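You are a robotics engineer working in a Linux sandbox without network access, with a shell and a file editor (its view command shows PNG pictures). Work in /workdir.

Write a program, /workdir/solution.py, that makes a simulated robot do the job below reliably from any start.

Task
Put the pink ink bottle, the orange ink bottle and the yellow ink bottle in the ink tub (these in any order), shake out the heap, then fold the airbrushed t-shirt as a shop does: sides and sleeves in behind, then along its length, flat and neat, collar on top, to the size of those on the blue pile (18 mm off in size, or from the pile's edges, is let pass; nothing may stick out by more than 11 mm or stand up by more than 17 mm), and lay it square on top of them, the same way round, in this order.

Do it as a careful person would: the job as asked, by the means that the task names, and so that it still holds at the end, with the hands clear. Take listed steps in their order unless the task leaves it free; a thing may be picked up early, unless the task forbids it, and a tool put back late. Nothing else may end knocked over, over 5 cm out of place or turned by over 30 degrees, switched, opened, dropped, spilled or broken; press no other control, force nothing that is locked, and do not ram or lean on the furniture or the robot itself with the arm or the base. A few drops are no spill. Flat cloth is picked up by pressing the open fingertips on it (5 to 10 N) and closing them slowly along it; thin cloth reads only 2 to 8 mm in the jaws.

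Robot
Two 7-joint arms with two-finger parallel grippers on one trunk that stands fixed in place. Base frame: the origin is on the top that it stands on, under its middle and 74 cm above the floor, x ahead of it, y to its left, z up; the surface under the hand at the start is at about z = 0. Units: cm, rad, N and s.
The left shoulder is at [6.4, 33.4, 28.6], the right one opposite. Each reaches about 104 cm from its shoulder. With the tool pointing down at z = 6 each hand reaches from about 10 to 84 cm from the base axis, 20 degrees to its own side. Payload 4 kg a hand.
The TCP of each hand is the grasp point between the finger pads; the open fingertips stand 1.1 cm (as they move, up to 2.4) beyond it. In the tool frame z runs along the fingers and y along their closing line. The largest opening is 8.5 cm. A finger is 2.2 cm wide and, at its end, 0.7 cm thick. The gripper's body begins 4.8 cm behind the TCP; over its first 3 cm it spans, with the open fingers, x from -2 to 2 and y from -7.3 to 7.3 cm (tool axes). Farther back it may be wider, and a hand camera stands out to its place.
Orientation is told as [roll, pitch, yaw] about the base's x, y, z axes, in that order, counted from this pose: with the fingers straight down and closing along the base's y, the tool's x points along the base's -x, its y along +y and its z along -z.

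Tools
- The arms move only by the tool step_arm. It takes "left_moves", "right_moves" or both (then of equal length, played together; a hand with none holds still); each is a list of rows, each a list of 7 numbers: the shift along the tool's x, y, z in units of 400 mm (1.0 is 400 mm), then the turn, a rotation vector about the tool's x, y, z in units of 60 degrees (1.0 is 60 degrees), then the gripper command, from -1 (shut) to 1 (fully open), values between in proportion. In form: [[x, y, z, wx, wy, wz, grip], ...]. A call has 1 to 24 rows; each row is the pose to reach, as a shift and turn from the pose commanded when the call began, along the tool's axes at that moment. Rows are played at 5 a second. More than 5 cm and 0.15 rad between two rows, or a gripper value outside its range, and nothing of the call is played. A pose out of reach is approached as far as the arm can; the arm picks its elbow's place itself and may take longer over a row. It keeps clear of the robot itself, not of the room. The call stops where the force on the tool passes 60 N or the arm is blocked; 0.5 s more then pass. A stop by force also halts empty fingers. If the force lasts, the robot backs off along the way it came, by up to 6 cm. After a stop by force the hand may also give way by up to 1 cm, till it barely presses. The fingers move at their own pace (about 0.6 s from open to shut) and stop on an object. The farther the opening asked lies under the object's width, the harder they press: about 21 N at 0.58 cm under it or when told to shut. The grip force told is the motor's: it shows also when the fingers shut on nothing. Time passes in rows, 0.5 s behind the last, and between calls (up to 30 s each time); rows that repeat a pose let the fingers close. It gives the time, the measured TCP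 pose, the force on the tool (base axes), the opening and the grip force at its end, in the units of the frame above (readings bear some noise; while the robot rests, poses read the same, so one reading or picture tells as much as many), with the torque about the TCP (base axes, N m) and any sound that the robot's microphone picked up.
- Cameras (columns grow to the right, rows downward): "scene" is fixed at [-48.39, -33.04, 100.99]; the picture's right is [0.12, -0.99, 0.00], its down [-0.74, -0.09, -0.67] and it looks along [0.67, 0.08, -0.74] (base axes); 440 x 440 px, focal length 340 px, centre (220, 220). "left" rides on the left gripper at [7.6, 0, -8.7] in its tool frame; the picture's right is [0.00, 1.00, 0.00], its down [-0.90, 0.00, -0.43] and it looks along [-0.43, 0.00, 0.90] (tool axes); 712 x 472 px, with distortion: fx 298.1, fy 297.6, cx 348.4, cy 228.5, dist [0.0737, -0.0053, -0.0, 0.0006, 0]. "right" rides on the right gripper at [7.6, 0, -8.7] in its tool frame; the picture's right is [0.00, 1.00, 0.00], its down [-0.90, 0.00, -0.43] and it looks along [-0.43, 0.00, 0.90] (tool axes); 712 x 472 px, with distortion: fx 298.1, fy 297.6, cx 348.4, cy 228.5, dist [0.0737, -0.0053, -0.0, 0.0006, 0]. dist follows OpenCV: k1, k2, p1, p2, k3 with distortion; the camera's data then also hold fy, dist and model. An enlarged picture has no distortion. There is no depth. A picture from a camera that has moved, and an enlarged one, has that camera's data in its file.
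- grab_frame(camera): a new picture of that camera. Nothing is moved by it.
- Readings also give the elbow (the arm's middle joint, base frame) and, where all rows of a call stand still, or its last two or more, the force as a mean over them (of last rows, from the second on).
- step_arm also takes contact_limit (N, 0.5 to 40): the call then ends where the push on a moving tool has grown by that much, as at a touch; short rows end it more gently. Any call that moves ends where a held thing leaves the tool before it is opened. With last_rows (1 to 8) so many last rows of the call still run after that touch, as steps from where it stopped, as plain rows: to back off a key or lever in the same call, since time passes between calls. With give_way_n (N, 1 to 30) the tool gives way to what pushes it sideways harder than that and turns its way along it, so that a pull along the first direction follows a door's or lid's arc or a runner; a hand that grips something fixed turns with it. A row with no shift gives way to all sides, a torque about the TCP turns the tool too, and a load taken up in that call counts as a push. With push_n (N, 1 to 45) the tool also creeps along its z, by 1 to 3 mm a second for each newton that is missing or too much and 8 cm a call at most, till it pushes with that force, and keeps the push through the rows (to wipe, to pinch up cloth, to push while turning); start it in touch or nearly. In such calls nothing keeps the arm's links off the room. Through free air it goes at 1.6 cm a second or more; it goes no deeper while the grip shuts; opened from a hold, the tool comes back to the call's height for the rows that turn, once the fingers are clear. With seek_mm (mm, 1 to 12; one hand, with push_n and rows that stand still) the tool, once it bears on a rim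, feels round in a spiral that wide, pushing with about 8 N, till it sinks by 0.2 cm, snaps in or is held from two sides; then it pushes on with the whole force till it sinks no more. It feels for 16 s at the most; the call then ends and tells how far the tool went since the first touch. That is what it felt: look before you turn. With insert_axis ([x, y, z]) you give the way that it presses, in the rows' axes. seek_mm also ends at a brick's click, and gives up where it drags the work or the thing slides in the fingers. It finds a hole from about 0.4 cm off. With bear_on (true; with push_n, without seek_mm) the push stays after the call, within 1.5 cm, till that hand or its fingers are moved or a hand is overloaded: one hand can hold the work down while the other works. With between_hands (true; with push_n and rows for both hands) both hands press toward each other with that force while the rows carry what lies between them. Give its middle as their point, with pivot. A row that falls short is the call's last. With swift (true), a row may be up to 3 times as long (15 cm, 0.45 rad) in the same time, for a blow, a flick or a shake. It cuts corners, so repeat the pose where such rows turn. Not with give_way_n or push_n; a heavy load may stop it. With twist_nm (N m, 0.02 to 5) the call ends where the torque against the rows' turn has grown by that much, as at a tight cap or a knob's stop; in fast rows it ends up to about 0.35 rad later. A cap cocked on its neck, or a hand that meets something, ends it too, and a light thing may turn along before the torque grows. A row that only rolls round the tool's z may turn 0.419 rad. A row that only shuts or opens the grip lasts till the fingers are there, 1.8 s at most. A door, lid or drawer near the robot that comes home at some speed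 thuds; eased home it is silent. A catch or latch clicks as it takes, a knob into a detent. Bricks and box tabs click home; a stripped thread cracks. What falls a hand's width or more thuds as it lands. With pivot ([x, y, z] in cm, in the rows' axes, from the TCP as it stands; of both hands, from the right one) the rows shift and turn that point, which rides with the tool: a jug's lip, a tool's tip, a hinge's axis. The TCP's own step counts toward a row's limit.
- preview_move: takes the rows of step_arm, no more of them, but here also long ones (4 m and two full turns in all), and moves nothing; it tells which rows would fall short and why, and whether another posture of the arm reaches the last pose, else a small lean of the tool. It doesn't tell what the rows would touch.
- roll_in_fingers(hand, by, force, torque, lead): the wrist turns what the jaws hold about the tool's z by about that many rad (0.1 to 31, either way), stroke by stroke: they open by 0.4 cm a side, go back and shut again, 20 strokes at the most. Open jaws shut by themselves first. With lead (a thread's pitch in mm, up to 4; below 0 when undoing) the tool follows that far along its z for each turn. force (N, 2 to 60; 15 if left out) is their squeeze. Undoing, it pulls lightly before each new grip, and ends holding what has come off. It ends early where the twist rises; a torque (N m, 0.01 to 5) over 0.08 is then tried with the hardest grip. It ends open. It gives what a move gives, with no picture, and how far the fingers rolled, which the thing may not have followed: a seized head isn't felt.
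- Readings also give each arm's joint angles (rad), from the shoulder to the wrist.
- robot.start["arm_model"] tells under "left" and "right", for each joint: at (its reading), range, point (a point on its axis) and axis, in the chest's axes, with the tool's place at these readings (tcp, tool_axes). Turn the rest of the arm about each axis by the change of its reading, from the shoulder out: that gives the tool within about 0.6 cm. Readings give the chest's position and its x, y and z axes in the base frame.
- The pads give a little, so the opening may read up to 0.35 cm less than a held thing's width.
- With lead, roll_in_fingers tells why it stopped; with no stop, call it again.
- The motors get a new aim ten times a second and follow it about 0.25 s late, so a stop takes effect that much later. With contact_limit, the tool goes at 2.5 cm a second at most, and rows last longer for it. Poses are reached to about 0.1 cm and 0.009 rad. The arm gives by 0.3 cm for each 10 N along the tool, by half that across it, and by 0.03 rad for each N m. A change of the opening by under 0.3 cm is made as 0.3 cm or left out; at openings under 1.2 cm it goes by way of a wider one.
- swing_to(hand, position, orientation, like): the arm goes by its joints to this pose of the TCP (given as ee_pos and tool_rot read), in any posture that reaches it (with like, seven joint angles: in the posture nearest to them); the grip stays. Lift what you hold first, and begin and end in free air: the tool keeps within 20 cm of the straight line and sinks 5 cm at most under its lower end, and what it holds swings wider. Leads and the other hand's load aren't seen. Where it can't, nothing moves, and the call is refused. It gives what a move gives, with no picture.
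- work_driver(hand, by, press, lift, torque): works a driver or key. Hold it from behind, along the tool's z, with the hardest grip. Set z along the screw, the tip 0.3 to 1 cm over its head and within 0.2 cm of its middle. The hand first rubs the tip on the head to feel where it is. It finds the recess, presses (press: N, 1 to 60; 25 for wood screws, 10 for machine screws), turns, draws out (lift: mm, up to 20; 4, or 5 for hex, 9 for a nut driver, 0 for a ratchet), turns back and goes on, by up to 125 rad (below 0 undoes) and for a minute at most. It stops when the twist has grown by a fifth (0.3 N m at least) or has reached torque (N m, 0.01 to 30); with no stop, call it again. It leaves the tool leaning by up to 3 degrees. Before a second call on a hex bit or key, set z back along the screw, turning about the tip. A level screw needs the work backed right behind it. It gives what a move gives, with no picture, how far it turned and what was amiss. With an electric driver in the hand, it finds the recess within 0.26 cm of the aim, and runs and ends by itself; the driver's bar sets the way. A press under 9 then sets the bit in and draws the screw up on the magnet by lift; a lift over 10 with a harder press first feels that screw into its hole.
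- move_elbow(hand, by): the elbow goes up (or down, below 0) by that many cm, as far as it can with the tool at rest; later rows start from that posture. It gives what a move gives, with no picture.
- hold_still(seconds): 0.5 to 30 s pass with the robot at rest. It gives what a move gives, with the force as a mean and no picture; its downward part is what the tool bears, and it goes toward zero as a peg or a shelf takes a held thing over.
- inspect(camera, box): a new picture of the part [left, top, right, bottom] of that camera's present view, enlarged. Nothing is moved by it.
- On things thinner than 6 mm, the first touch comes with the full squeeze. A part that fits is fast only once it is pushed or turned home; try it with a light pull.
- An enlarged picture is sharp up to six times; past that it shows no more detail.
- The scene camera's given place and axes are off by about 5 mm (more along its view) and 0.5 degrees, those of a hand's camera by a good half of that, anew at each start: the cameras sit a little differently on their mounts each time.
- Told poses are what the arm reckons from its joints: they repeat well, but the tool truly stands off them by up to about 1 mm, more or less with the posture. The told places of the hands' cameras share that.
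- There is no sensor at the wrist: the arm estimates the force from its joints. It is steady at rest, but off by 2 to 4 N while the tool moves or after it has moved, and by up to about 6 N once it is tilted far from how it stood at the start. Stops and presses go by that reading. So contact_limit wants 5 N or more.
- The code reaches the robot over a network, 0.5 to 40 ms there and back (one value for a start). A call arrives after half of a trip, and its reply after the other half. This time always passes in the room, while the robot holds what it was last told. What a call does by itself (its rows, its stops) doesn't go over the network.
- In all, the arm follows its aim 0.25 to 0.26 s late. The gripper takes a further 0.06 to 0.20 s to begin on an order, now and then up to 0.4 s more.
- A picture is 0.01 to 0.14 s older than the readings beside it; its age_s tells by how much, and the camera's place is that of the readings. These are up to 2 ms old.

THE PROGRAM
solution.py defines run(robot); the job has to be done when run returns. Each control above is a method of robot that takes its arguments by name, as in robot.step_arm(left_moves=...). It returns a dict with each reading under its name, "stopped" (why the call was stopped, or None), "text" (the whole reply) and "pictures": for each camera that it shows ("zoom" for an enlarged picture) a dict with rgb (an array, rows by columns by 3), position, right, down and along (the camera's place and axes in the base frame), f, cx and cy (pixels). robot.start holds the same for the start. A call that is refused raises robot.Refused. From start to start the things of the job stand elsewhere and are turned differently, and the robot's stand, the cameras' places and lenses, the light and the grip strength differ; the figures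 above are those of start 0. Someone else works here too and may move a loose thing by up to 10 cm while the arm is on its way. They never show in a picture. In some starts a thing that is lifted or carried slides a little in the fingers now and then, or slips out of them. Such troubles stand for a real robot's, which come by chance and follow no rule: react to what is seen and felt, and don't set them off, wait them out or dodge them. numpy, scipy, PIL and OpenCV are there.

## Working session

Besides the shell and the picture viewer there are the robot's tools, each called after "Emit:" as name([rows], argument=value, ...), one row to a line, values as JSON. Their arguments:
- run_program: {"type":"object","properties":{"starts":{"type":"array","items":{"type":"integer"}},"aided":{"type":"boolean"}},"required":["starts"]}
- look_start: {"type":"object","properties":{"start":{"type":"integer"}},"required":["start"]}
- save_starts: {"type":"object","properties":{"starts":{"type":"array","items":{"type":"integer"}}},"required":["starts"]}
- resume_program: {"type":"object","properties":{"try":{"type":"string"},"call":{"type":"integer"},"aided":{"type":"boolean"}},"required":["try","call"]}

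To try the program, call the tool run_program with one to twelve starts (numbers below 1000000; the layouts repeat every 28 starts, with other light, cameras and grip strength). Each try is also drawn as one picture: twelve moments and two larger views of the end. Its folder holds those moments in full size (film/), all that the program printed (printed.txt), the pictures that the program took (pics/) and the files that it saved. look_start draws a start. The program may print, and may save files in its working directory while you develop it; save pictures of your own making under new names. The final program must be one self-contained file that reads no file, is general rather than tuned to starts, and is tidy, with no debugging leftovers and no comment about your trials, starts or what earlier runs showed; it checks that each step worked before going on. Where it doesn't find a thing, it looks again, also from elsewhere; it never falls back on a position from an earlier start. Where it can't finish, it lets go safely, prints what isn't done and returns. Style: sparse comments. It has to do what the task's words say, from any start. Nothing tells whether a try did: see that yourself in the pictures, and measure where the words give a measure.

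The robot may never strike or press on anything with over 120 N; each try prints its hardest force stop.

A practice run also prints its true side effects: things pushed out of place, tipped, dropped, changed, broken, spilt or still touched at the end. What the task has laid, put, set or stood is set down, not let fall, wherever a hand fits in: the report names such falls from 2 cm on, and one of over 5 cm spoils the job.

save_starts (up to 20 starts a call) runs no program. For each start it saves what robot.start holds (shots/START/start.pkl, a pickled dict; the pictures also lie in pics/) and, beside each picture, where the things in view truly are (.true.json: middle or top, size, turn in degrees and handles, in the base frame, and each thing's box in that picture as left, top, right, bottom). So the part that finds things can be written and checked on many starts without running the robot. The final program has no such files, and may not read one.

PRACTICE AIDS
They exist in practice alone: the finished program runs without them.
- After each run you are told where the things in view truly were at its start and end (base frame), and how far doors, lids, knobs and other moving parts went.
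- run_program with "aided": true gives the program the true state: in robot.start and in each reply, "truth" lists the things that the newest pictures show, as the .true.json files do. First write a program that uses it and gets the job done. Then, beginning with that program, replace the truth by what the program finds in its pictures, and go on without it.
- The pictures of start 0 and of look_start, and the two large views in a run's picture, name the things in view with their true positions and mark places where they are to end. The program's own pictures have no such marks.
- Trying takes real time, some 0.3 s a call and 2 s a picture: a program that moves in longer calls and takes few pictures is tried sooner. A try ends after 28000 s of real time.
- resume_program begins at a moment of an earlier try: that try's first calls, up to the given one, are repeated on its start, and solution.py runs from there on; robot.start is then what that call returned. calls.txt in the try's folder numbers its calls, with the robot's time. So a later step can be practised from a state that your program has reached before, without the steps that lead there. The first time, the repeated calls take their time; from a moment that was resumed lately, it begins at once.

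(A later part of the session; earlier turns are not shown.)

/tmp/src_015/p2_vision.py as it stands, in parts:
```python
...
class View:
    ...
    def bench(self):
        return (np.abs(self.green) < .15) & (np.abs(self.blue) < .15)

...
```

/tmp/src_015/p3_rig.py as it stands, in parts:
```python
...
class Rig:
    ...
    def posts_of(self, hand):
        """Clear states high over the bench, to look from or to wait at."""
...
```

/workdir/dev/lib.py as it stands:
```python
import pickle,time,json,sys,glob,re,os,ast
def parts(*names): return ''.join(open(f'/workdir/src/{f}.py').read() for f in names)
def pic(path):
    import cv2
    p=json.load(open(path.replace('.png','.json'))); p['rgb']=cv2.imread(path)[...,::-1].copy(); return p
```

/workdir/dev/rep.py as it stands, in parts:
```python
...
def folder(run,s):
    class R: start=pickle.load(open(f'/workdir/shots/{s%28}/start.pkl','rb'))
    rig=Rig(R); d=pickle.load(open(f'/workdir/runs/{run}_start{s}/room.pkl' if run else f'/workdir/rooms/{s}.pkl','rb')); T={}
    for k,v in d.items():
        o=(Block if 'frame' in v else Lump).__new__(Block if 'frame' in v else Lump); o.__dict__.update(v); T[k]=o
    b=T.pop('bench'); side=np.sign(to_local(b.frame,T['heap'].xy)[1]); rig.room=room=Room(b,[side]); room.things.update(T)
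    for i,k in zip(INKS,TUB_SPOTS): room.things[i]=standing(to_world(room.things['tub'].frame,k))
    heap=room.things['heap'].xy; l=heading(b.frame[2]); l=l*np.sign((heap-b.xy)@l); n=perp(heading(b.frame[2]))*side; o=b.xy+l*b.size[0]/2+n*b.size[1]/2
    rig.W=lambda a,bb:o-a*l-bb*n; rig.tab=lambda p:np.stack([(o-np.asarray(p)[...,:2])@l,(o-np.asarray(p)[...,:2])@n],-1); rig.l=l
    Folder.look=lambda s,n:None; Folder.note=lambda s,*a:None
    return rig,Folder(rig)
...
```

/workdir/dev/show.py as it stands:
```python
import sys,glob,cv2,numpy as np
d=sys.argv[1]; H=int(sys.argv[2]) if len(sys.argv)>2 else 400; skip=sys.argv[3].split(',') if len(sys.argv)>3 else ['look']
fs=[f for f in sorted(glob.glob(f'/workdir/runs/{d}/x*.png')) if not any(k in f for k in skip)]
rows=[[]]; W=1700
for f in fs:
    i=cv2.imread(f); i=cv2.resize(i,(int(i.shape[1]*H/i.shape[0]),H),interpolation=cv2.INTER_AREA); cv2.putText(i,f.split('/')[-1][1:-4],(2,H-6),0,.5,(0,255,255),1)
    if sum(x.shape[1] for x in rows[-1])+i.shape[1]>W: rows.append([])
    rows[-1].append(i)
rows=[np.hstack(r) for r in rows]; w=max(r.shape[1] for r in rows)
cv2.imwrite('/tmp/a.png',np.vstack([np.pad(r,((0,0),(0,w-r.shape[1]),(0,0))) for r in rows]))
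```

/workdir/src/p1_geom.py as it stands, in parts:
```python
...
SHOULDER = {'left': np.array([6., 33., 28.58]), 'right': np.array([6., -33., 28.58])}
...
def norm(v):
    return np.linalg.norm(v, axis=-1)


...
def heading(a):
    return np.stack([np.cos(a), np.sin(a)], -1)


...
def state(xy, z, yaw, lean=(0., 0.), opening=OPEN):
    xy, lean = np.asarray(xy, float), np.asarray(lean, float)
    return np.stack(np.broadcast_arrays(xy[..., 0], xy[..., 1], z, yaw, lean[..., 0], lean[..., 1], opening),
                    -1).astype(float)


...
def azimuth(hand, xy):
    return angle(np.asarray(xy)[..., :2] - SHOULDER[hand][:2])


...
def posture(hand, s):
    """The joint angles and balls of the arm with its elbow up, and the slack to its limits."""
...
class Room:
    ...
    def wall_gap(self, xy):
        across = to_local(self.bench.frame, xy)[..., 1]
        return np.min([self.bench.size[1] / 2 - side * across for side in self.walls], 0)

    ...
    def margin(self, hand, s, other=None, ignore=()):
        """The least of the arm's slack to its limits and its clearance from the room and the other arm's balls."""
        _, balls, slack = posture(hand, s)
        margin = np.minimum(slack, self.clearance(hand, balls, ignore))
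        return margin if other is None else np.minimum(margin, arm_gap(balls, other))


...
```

```bash
cd /workdir; python dev/show.py 018_start24 400; grep -v grab runs/018_start24/log.txt | cut -c1-230 | tail -90
```

```text
[21 t=537.0 R=217] swin  {'hand': 'left'} |l [14.46, 0.21, 41.81] F[1.3, 1.6, 0.2] w8.53 
[22 t=539.9 R=221] step 12  |l [37.32, 19.83, 49.97] F[-0.1, -0.4, 0.3] w8.53 
[23 t=542.5 R=225] step 10  |r [18.26, -0.28, 11.25] F[0.2, -0.5, 1.1] w3.6 
[24 t=544.9 R=228] step 9  |l [41.39, 27.06, 11.18] F[-0.3, 0.5, -0.5] w3.67 
[25 t=547.6 R=231] swin  {'hand': 'left'} |l [41.48, 27.03, 11.29] F[0.1, 1.8, 0.8] w3.67 
[26 t=548.7 R=234] step 3  |l [41.37, 26.96, 3.37] F[0.5, 1.5, 1.7] w3.67 |r [18.35, -0.3, 3.56] F[0.2, -1.7, -0.9] w3.6 
[27 t=551.1 R=253] step 9  |l [42.46, 25.62, 2.59] F[-2.2, 2.6, 12.4] w0.22 |r [19.28, -1.48, 2.67] F[-1.0, 3.5, 9.7] w0.29 
[28 t=551.8 R=260] step 1  |l [42.39, 25.53, 3.56] F[-0.2, 1.3, 0.8] w0.22 |r [19.36, -1.77, 3.72] F[1.0, -0.5, 0.3] w0.25 
[29 t=553.9 R=277] step 7  |l [49.81, 15.05, 13.55] F[-0.6, 1.0, 0.5] w0.22 |r [21.52, -5.03, 6.35] F[-0.2, -0.5, -0.2] w0.29 
[31 t=553.9 R=280] insp  {'camera': 'scene', 'box': [125, 201, 275, 351]} 
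[32 t=556.2 R=298] step 8  |l [57.16, 4.75, 4.65] F[0.6, 0.1, -0.5] w0.22 |r [23.72, -8.21, 3.57] F[0.7, -1.6, 1.3] w0.29 
[33 t=559.0 R=318] step 9  |l [60.17, 0.51, 13.22] F[-0.2, 0.8, 1.7] w8.5 |r [26.74, -12.48, 11.98] F[1.1, -1.6, -0.2] w8.53 
[34 t=561.2 R=321] step 7  |l [65.7, 20.89, 26.04] F[0.6, 1.2, 0.4] w8.5 
[35 t=562.8 R=324] swin  {'hand': 'left'} |l [65.78, 20.82, 26.02] F[1.6, 2.0, 1.1] w8.5 
[36 t=564.8 R=327] step 7  |r [35.87, -2.2, 38.0] F[1.0, -0.1, 0.1] w8.53 
[39 t=567.4 R=333] step 6  |l [56.97, 22.74, 38.05] F[-0.5, 2.2, 1.4] w8.5 
## LOOK 6 call 40 area 1047 score 59 print 0 frame [22.36 -9.21  0.62] {'own_corners': [[29.2, -19.9, 1.3], [23.9, -9.2, 0.9], [59.0, 4.5, 2.6], [55.1, 7.0, 1.3]], 'neck': [65.4, 11.3, 0.2], 'lies_open': 0.57, 'top_z': 2.8, 'size'
## R=336 measured [45.92 -0.63  0.61] [48.21 22.05] taper 0.7695309568480235 out 0.6634281554937971
[42 t=567.4 R=339] insp  {'camera': 'scene', 'box': [118, 246, 258, 386]} 
## CP2 42 [45.92 -0.63  0.61]
## R=339 length 2.8690815985376164 [array([20.73, -7.48]), array([ 30.67, -21.82])] {'left': array([21.64, -6.79,  2.41, -1.21,  0.07,  0.03,  4.  ]), 'right': array([ 31.88, -21.42,   2.52,  -0.71,  -0.06,   0.15,   4.  ])} {'lef
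       [25.47, -3.92,  9.95, -1.21,  0.14, -0.27,  0.  ],
       [31.33,  0.15, 14.3 , -1.21,  0.18, -0.24,  0.  ],
       [39.74,  6.14, 15.9 , -1.21,  0.07, -0.38,  0.  ],
       [47.71, 11.73, 14.3 , -1.21,  0.15, -0.36,  0.  ],
       [53.57, 15.82,  9.95, -1.21,  0.19, -0.34,  0.  ],
       [55.72, 17.31,  4.  , -1.21,  0.21, -0.33,  0.  ]]), 'right': array([[ 33.16, -19.98,   3.85,  -0.71,  -0.06,   0.15,   0.  ],
       [ 35.46, -18.63,   9.95,  -0.71,  -0.11,   0.22,   0.  ],
       [ 41.44, -14.49,  14.3 ,  -0.71,  -0.12,   0.22,   0.  ],
       [ 49.3 ,  -8.32,  15.9 ,  -0.71,  -0.  ,  -0.  ,   0.  ],
       [ 57.45,  -2.67,  14.3 ,  -0.71,  -0.  ,  -0.  ,   0.  ],
       [ 63.42,   1.47,   9.95,  -0.71,  -0.  ,  -0.  ,   0.  ],
       [ 65.6 ,   2.98,   4.  ,  -0.71,  -0.  ,  -0.  ,   0.  ]])}
[43 t=571.6 R=343] step 6  |r [39.34, -26.27, 38.09] F[1.7, -1.0, 0.7] w8.53 
[44 t=576.2 R=349] swin  {'hand': 'right'} |r [39.34, -26.27, 38.0] F[0.8, -2.1, 0.5] w8.53 
[45 t=579.2 R=353] step 12  |l [21.5, -6.83, 11.45] F[-1.2, 1.8, -0.1] w3.96 
[46 t=581.4 R=356] step 8  |r [31.84, -21.53, 11.53] F[-1.1, -1.9, -0.2] w4.03 
[47 t=582.6 R=361] step 3  |l [21.63, -6.71, 3.68] F[0.4, -0.8, 1.4] w3.96 |r [31.83, -21.44, 3.72] F[1.6, 0.5, 0.6] w4.03 
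[48 t=585.0 R=381] step 9  |l [23.28, -6.34, 2.73] F[-3.9, -1.7, 11.8] w0.58 |r [33.08, -20.16, 2.83] F[-2.1, -4.2, 14.2] w0.5 
[49 t=586.3 R=392] step 1  |l [23.38, -6.02, 3.76] F[0.2, 1.0, -0.9] w0.36 |r [33.17, -20.01, 3.82] F[-0.2, -0.5, -0.2] w0.4 
[50 t=589.0 R=414] step 10  |l [39.71, 6.21, 15.95] F[1.2, 2.3, 0.2] w0.36 |r [49.27, -8.31, 15.88] F[0.8, -0.9, 1.3] w0.4 
[52 t=589.0 R=416] insp  {'camera': 'scene', 'box': [108, 223, 258, 373]} 
[53 t=592.2 R=445] step 12  |l [55.7, 17.29, 4.0] F[1.6, 0.6, 2.5] w0.36 |r [65.61, 2.95, 4.04] F[0.4, -1.4, 1.8] w0.4 
[54 t=594.3 R=463] step 9  |l [59.61, 19.28, 4.09] F[0.2, 1.2, -0.5] w4.36 |r [68.37, 5.52, 3.79] F[-0.9, -2.2, 0.2] w4.39 
   TEXT right hand out of reach, approached as far as the arm can: row 6 (row 6: joint 4 at its end (1 is at the shoulder); short by 0.5 cm and 0.0 rad)
[55 t=599.4 R=501] step 15  |r [57.19, -22.66, 25.92] F[0.3, -0.3, -0.6] w8.53 
[56 t=602.0 R=509] step 10  |l [41.42, 8.76, 25.95] F[1.0, 1.8, 0.2] w8.53 
## LOOK 10 call 58 area 536 score 44 print 0 frame [53.13 18.09 -0.96] {'own_corners': [[67.3, 7.0, 0.9], [60.1, 15.8, 0.9], [59.1, 4.6, 2.1], [55.1, 7.1, 1.3]], 'neck': [65.2, 11.3, 0.2], 'lies_open': 0.3, 'top_z': 3.8, 'size': N
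## R=512 measured [55.34  5.68  0.63] [24.2  23.04] taper -0.4976470588235222 out 0.4360738887721709
[60 t=602.0 R=514] insp  {'camera': 'scene', 'box': [165, 288, 265, 388]} 
## CP3 60 [55.34  5.68  0.63]
[61 t=605.7 R=518] step 7  |l [57.97, 32.92, 38.0] F[0.6, 1.4, -2.0] w8.53 
packet [55.34  5.68  0.63]
drag 4.99414253665466 left [55.34  5.68  2.28 -0.51 -0.    0.    8.  ] [44.   -2.    2.28 -0.54 -0.    0.    8.  ]
[63 t=610.0 R=525] step 9  |l [55.39, 5.7, 11.2] F[-0.4, 2.9, 0.6] w7.92 
[64 t=611.5 R=527] swin  {'hand': 'left'} |l [55.36, 5.66, 11.23] F[-0.6, 2.2, 0.3] w7.92 
[65 t=613.4 R=539] step 7  |l [55.34, 5.73, 2.27] F[-0.1, 1.7, 1.8] w7.92 
[66 t=615.2 R=562] step 6 {'push_n': 8} |l [55.38, 5.66, 1.91] F[-1.8, 1.7, 6.4] w7.99 
[67 t=617.9 R=599] step 11  |l [44.26, -1.83, 1.79] F[3.1, 2.7, 7.3] w8.24 
[68 t=619.4 R=609] step 2  |l [43.9, -1.85, 10.36] F[0.8, 2.1, 0.1] w8.53 
[69 t=621.5 R=612] step 6  |l [37.29, 19.83, 25.82] F[2.0, 2.5, 1.4] w8.53 
[70 t=623.3 R=614] step 6  |r [41.52, -8.7, 38.05] F[1.8, -0.1, 0.9] w8.53 
[73 t=626.1 R=620] step 8  |l [34.01, 13.79, 25.88] F[2.5, 2.2, 1.7] w8.53 
## LOOK 13 call 74 area 536 score 44 print 0 frame [ 37.46 -12.76   0.55] {'own_corners': [[56.4, -0.3, 0.9], [49.5, 8.1, 0.9], [48.2, -2.8, 2.1], [44.2, -0.2, 1.3]], 'neck': [54.3, 3.9, 0.2], 'lies_open': 0.29, 'top_z': 3.9, 'siz
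## R=622 measured [44.67 -1.42  0.58] [24.07 23.07] taper -0.36000000000001686 out 0.45853328717944564
[75 t=629.0 R=625] step 4  |r [39.32, -26.23, 38.0] F[2.1, -0.7, -0.4] w8.53 
[76 t=631.4 R=628] step 4  |l [46.95, 4.62, 16.86] F[0.1, 1.5, -0.1] w8.53 
[78 t=633.1 R=631] step 2  |l [42.6, 3.36, 16.61] F[-0.6, 1.7, 2.1] w8.53 
[80 t=634.1 R=633] step 2  |l [38.25, 2.25, 16.29] F[0.2, 0.9, 0.0] w8.53 
## CP4 81 [44.67 -1.42  0.58]
## R=635 onto 1.1922085724360572 [60.51 38.44  2.51] -1.1908420109188698 21.06933692577045 {'left': array([47.86, 12.08,  3.2 ,  2.15, -0.17, -0.38,  5.2 ]), 'right': array([57.52, -3.38,  3.16, -0.7 , -0.11, -0.36,  5.2 ])}
[82 t=641.0 R=644] step 24  |l [46.84, 11.01, 12.63] F[0.9, 1.0, 2.0] w5.65 
[83 t=642.1 R=645] step 3  |l [47.86, 12.07, 12.15] F[2.3, 3.3, 2.3] w5.29 
[84 t=644.8 R=649] swin  {'hand': 'left'} |l [47.93, 12.07, 12.21] F[0.8, 2.0, 1.5] w5.29 
[85 t=648.0 R=652] step 9  |r [57.46, -3.43, 12.27] F[1.6, 1.4, 1.5] w5.18 
[86 t=649.9 R=660] step 3  |l [47.79, 12.04, 4.39] F[0.5, 1.4, 3.0] w5.29 |r [57.42, -3.4, 4.26] F[0.9, 0.6, 0.6] w5.18 
[87 t=652.7 R=687] step 11  |l [46.17, 10.83, 2.74] F[5.8, 4.4, 15.4] w0.68 |r [56.16, -5.04, 2.88] F[3.1, 1.7, 13.4] w0.83 
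[88 t=653.4 R=698] step 1  |l [45.66, 10.76, 3.83] F[0.9, 1.8, 2.1] w0.61 |r [55.84, -5.14, 3.77] F[0.8, 0.8, 0.3] w0.68 
[89 t=657.9 R=749] step 19  |l [81.5, 33.59, 28.77] F[-0.6, -0.2, -0.2] w0.47 |r [70.74, 17.93, 28.6] F[2.7, -3.9, -0.2] w0.58 
[91 t=657.9 R=753] insp  {'camera': 'scene', 'box': [250, 294, 400, 439]} 
[92 t=661.1 R=795] step 12  |l [64.97, 46.45, 7.95] F[-1.5, 0.9, 2.2] w0.47 |r [54.57, 30.16, 8.02] F[1.3, -2.6, 1.5] w0.58 
[93 t=664.1 R=825] step 10  |l [60.85, 49.45, 16.98] F[2.1, 1.7, -0.7] w8.53 |r [50.34, 32.8, 16.55] F[2.9, -2.6, 1.0] w8.53 
[94 t=669.1 R=831] step 15  |r [39.92, -32.99, 25.95] F[1.4, -2.8, 0.4] w8.53 
[95 t=673.6 R=836] swin  {'hand': 'right'} |r [39.94, -32.99, 25.93] F[1.8, -1.7, -0.4] w8.53 
[96 t=675.0 R=837] step 4  |l [58.46, 35.91, 20.34] F[0.3, 0.5, 0.5] w8.53 
[98 t=676.7 R=840] step 2  |l [61.12, 32.21, 20.56] F[0.1, 1.0, -1.0] w8.53 
[100 t=677.7 R=843] step 2  |l [63.8, 28.49, 20.78] F[-1.0, 1.0, -0.4] w8.53 
## PLACED 101 top 8.4 corners [ -8.32  11.78 -10.31  -9.52  11.13  -9.67  14.31  10.01] own [13.67  6.32 10.68 -5.67  1.98  2.47  2.07 -0.69 11.17  1.27] [4.5, 5.1, 4.7, 5.2, 5.2] 5.5 [([66.2, 34.1, 3.1], 56.0), ([64.5, 34.0, 1.0]
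[102 t=680.0 R=847] step 6  |l [58.01, 33.03, 37.99] F[-0.6, 1.7, -1.2] w8.53 
[105 t=680.0 R=849] insp  {'camera': 'scene', 'box': [273, 287, 383, 397]} 
```

View /tmp/a.png

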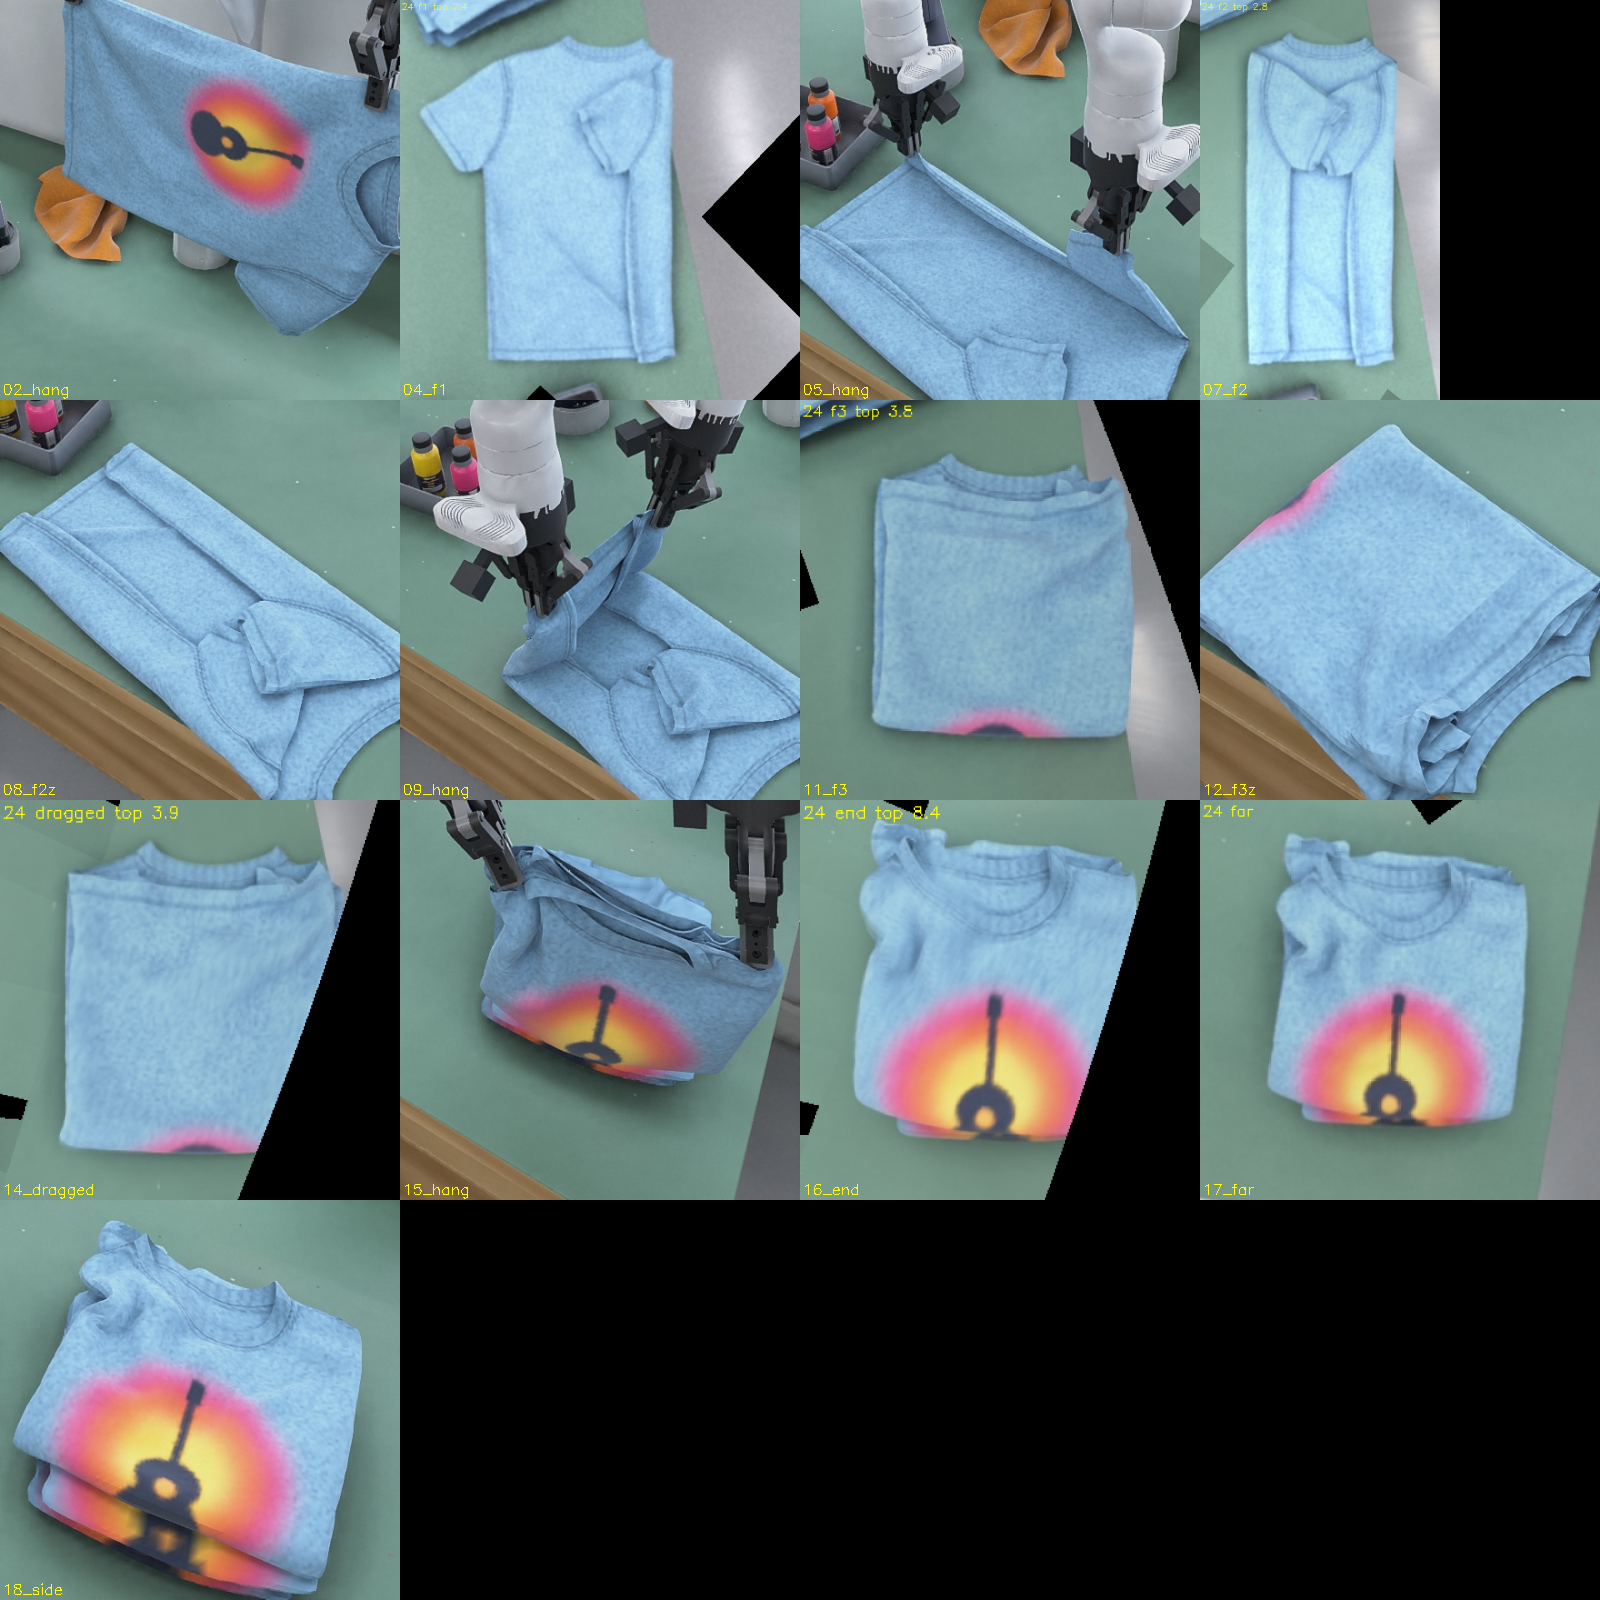

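```bash
cd /workdir; ls runs | tail -3; grep -n "" runs/018_start24/calls.txt | sed -n '286,296p' | cut -c1-260; python dev/stereo.py 018_start24/v14:0 018_start24/v16:4.1; sed -n '/def release/,/def stretch/p' src/p7_cloth.py
```

```text
016_start24
017_start24
018_start24
286:286 648.0 s step_arm
287:287 649.9 s step_arm
288:288 652.7 s step_arm
289:289 653.4 s step_arm
290:290 657.9 s step_arm
291:291 657.9 s grab_frame
292:292 658.0 s inspect
293:293 661.1 s step_arm
294:294 664.1 s step_arm
295:295 669.1 s step_arm
296:296 673.6 s swing_to
018_start24/v14 3 [array([44., -3., 26.]), array([48., -2., 26.]), array([39., -5., 26.])]
018_start24/v16 3 [array([66., 37., 30.]), array([64., 40., 30.]), array([69., 33., 30.])]
    def release(self, hands, onward=(0., 0.), stroke=1.5):
        """Opens the hands; with a direction, the rear finger stays put and then strokes the held edge over."""
        script = self.rig.script(*hands)
        for _ in range(2):
            script.to({hand: closed_to(s, s[6] + V.get('open_by', 2.2), -np.asarray(onward)) for hand, s in script.last.items()})
        script.wait(1).by((*np.multiply(onward, stroke), .2), step=1.)
        self.rig.play(script.by((0, 0, 4)).by((0, 0, 4.5), opening=OPEN))

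    def stretch(self, lay, span):
```

View /tmp/a.png

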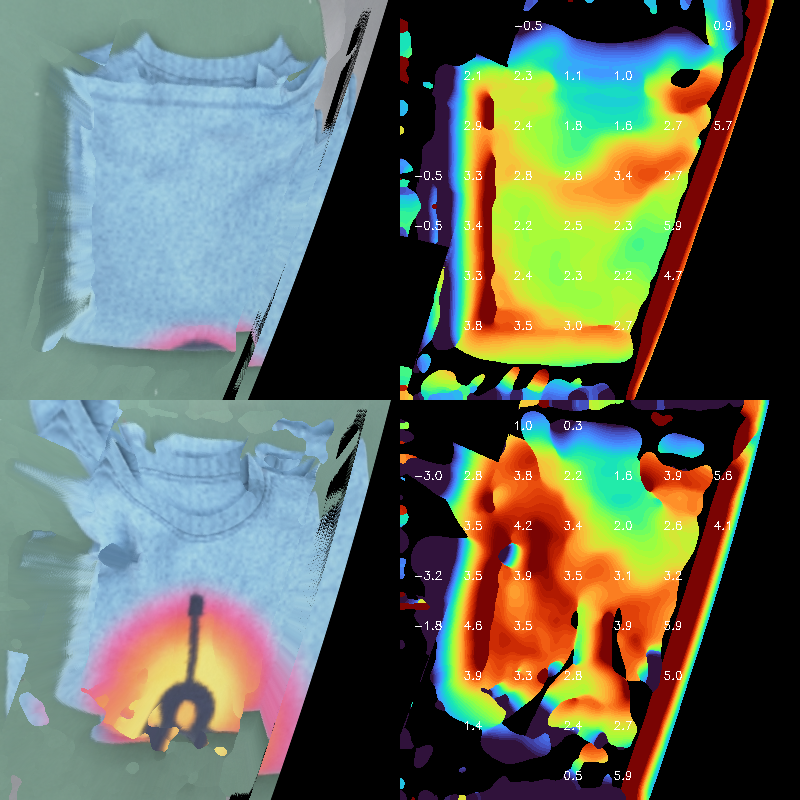

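```bash
cd /workdir; sed -i 's/Folder.look=lambda s,n:None/Folder.look=lambda s,*n:None/' dev/rep.py; cat dev/off.py | head -20; cat > /tmp/w.py <<'E'
import sys; sys.path.insert(0,'/workdir/dev')
from rep import *
rig,f=folder(None,24); room=rig.room
print('shoulder',rig.tab(SHOULDER['left']),room.wall_gap(SHOULDER['left']), room.bench.size)
for p in ([34.47,34.59,21.18],[34.32,44.51,23.59]):
    for out in (0,.1,.4,.7,1.):
        az=azimuth('left',np.array(p)); s=state(p[:2],p[2],az,out*heading(az)); q,b,sl=posture('left',s)
        print(p,out,rig.tab(p),'elbow',b[4],'gap',room.wall_gap(b[4]),room.margin('left',s),np.round(q,2).tolist())
P=rig.posts_of('left'); print(len(P)); k=P[(norm(P[:,:2]-[34.3,50])<9)&(P[:,2]<30)&(abs(P[:,3]-azimuth('left',P))<.1)]
for s in k: b=posture('left',s)[1]; print(s,room.wall_gap(b[4]),room.margin('left',s))
E
python /tmp/w.py; grep -l "blocked" runs/*/log.txt | xargs grep -H "blocked" | cut -c1-220; grep -H "STOP" runs/00[78]*/log.txt | grep -v contact_limit | cut -c1-230
```

```text
"""offline loading of run 005 pictures, with approximate hiders"""
import sys; sys.path.insert(0,'/workdir/dev')
from lib import *
def hand_state(p):
    A=np.array([p[k] for k in ('right','down','along')]).T@CAMERA_AXES
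    tcp=np.array(p['position'])-A@CAMERA_AT
    lean=unit(A[:2,2])*np.arccos(np.clip(-A[2,2],-1,1)); yaw=angle((rot(-lean[1],lean[0],0)@A)[:2,0])
    return state(tcp,tcp[2],yaw,lean)
def load(run,upto=1e9):
    out=[];S={};col={}
    for h in HANDS: S[h]=hand_state(pic(f'{run}/pics/000_{h}.png'))
    last=None
    calls=[0,0,0]+[int(l.split()[0]) for l in open(f'{run}/calls.txt') if 'grab' in l or 'inspect' in l]
    for n,f in zip(calls,sorted(glob.glob(f'{run}/pics/*.png'),key=lambda f:int(os.path.basename(f).split('_')[0]))):
        c=os.path.basename(f)[:-4].split('_')[1]
        if int(n)>upto: break
        p=pic(f)
        if c in HANDS: S[c]=hand_state(p)
        if c=='zoom': c=last
        else: last=c
shoulder [60.8 15.9] 15.909889487986515 [164.   80.6]
[34.47, 34.59, 21.18] 0 [39.6 34.9] elbow [ 9.  33.2 70.5] gap 17.941214100872227 9.441214100872227 [-0.06, 0.07, 0.0, 2.12, 0.0, 0.94, -0.0]
[34.47, 34.59, 21.18] 0.1 [39.6 34.9] elbow [ 6.2 33.  70.7] gap 16.01068579731461 7.51068579731461 [-0.06, 0.0, 0.0, 2.2, -0.0, 0.83, 0.0]
[34.47, 34.59, 21.18] 0.4 [39.6 34.9] elbow [-1.5 32.6 70. ] gap 10.884148821420144 2.384148821420144 [-0.06, -0.18, 0.0, 2.45, 0.0, 0.47, -0.0]
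[34.47, 34.59, 21.18] 0.7 [39.6 34.9] elbow [-5.4 32.4 69.1] gap 8.272946166714263 -9.90984842105625 [-0.06, -0.28, 0.0, 2.73, 0.0, -0.01, -0.0]
[34.47, 34.59, 21.18] 1.0 [39.6 34.9] elbow [16.8 33.6 69.3] gap 23.096142790456952 -23.033639798825483 [-0.06, 0.26, 0.0, 3.14, 0.0, -1.26, 0.0]
[34.32, 44.51, 23.59] 0 [32.6 27.8] elbow [ 9.2 34.3 70.5] gap 17.27145295535832 8.77145295535832 [-0.39, 0.08, 0.0, 2.02, 0.0, 1.04, 0.0]
[34.32, 44.51, 23.59] 0.1 [32.6 27.8] elbow [ 6.5 33.2 70.7] gap 16.138903059791225 7.638903059791224 [-0.39, 0.01, 0.0, 2.1, 0.0, 0.93, -0.0]
[34.32, 44.51, 23.59] 0.4 [32.6 27.8] elbow [-0.8 30.3 70. ] gap 13.07132493458856 4.57132493458856 [-0.39, -0.17, 0.0, 2.35, 0.0, 0.56, -0.0]
[34.32, 44.51, 23.59] 0.7 [32.6 27.8] elbow [-5.3 28.4 68.8] gap 11.161075324189163 -5.257594646622676 [-0.39, -0.29, 0.0, 2.62, 0.0, 0.11, -0.0]
[34.32, 44.51, 23.59] 1.0 [32.6 27.8] elbow [ 1.8 31.3 70.4] gap 14.160725591304153 -18.637309009995548 [-0.39, -0.11, 0.0, 2.96, -0.0, -0.71, 0.0]
8715
[37.3 46.2 26.   0.4  0.2 -0.3  8.5] 16.001978549885408 7.501978549885407
[37.3 46.2 26.   0.4  0.1  0.   8.5] 16.91068174499467 8.410681744994669
[37.3 46.2 26.   0.4 -0.1  0.4  8.5] 20.09984407821146 11.35235543065523
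[37.3 46.2 26.   0.4  0.5 -0.2  8.5] 15.931312496085344 6.687250639447572
[37.3 46.2 26.   0.4  0.4  0.2  8.5] 13.953203855256675 5.453203855256675
[37.3 46.2 26.   0.4  0.2  0.5  8.5] 15.744869042511674 7.244869042511674
[34.1 52.2 26.   0.6  0.1  0.1  8.5] 16.40063205096853 7.900632050968528
[34.1 52.2 26.   0.6 -0.1  0.4  8.5] 19.132977229432953 10.627205294071342
[34.1 52.2 26.   0.6  0.3  0.2  8.5] 14.950420711492868 6.4504207114928676
[34.1 52.2 26.   0.6  0.1  0.6  8.5] 15.775805775809271 7.275805775809271
[29.7 57.4 26.   0.8  0.1  0.1  8.5] 15.871017999584009 7.371017999584008
[29.7 57.4 26.   0.8 -0.2  0.4  8.5] 18.037616043444487 9.31495778315836
[29.7 57.4 26.   0.8  0.3  0.3  8.5] 15.985888560069057 7.423793715257019
[29.7 57.4 26.   0.8 -0.   0.6  8.5] 15.812088003585764 7.312088003585763
runs/005_start13/log.txt:[52 t=100.3 R=230] step 13  |l [15.98, 65.05, 25.95] F[-0.9, 0.4, -0.3] w8.47 STOP stopped in row 10 (left hand): the arm was blocked (forearm on something outside); the commanded pose is now t
runs/005_start13/log.txt:[57 t=105.5 R=240] step 5  |l [-4.82, 76.18, 24.39] F[0.8, 0.2, 0.1] w7.49 STOP stopped in row 2 (left hand): the arm was blocked (upper arm on something outside); the commanded pose is now 
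runs/005_start13/log.txt:<run_path>.Failed: the left arm did not get there (stopped in row 2 (left hand): the arm was blocked (upper arm on something outside); the commanded pose is now the measured one)
runs/015_start24/log.txt:[30 t=656.8 R=184] step 3  |l [34.32, 44.51, 23.59] F[-0.6, 0.3, -1.3] w8.53 STOP stopped in row 3 (left hand): the arm was blocked (upper arm on something outside); the commanded pose is now 
runs/007_start13/log.txt:[48 t=103.1 R=160] step 3  |r [22.1, 20.71, 20.46] F[0.9, 0.7, 0.5] w2.42 STOP stopped in row 3 (right hand): the held thing left the tool; the commanded pose is now the measured one
runs/007_start24/log.txt:[59 t=118.1 R=173] step 4  |r [17.29, -18.39, 12.77] F[0.7, -0.3, 3.8] w3.53 STOP stopped in row 4 (right hand): the force on the tool passed its limit at 60 N (the readings are from after the
runs/007_start4/log.txt:[19 t=37.9 R=70] step 4  |l [21.0, -2.57, 20.4] F[-1.0, 0.1, -0.8] w0.0 STOP stopped in row 4 (left hand): the held thing left the tool; the commanded pose is now the measured one
runs/008_start0/log.txt:[61 t=133.5 R=217] step 3  |r [17.88, 4.58, 10.96] F[0.4, 2.1, 3.7] w3.4 STOP stopped in row 3 (right hand): the held thing left the tool; the commanded pose is now the measured one
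runs/008_start3/log.txt:[171 t=426.7 R=2384] step 17  |l [16.06, 68.0, 3.32] F[-0.8, -1.7, -0.6] w0.4 |r [15.83, 13.55, 5.05] F[0.9, 0.2, 2.0] w0.32 STOP stopped in row 17 (right hand): the force on the tool passed its limit at 60
```

```bash
cd /workdir; python - <<'E'
import cv2,numpy as np
ims=[cv2.resize(cv2.imread(f'shots/{k}/pics/000_scene.png'),(560,560)) for k in (24,7,2,0,3,16)]
cv2.imwrite('/tmp/a.png',np.vstack([np.hstack(ims[:3]),np.hstack(ims[3:])]))
E
```

```text
(no output)
```

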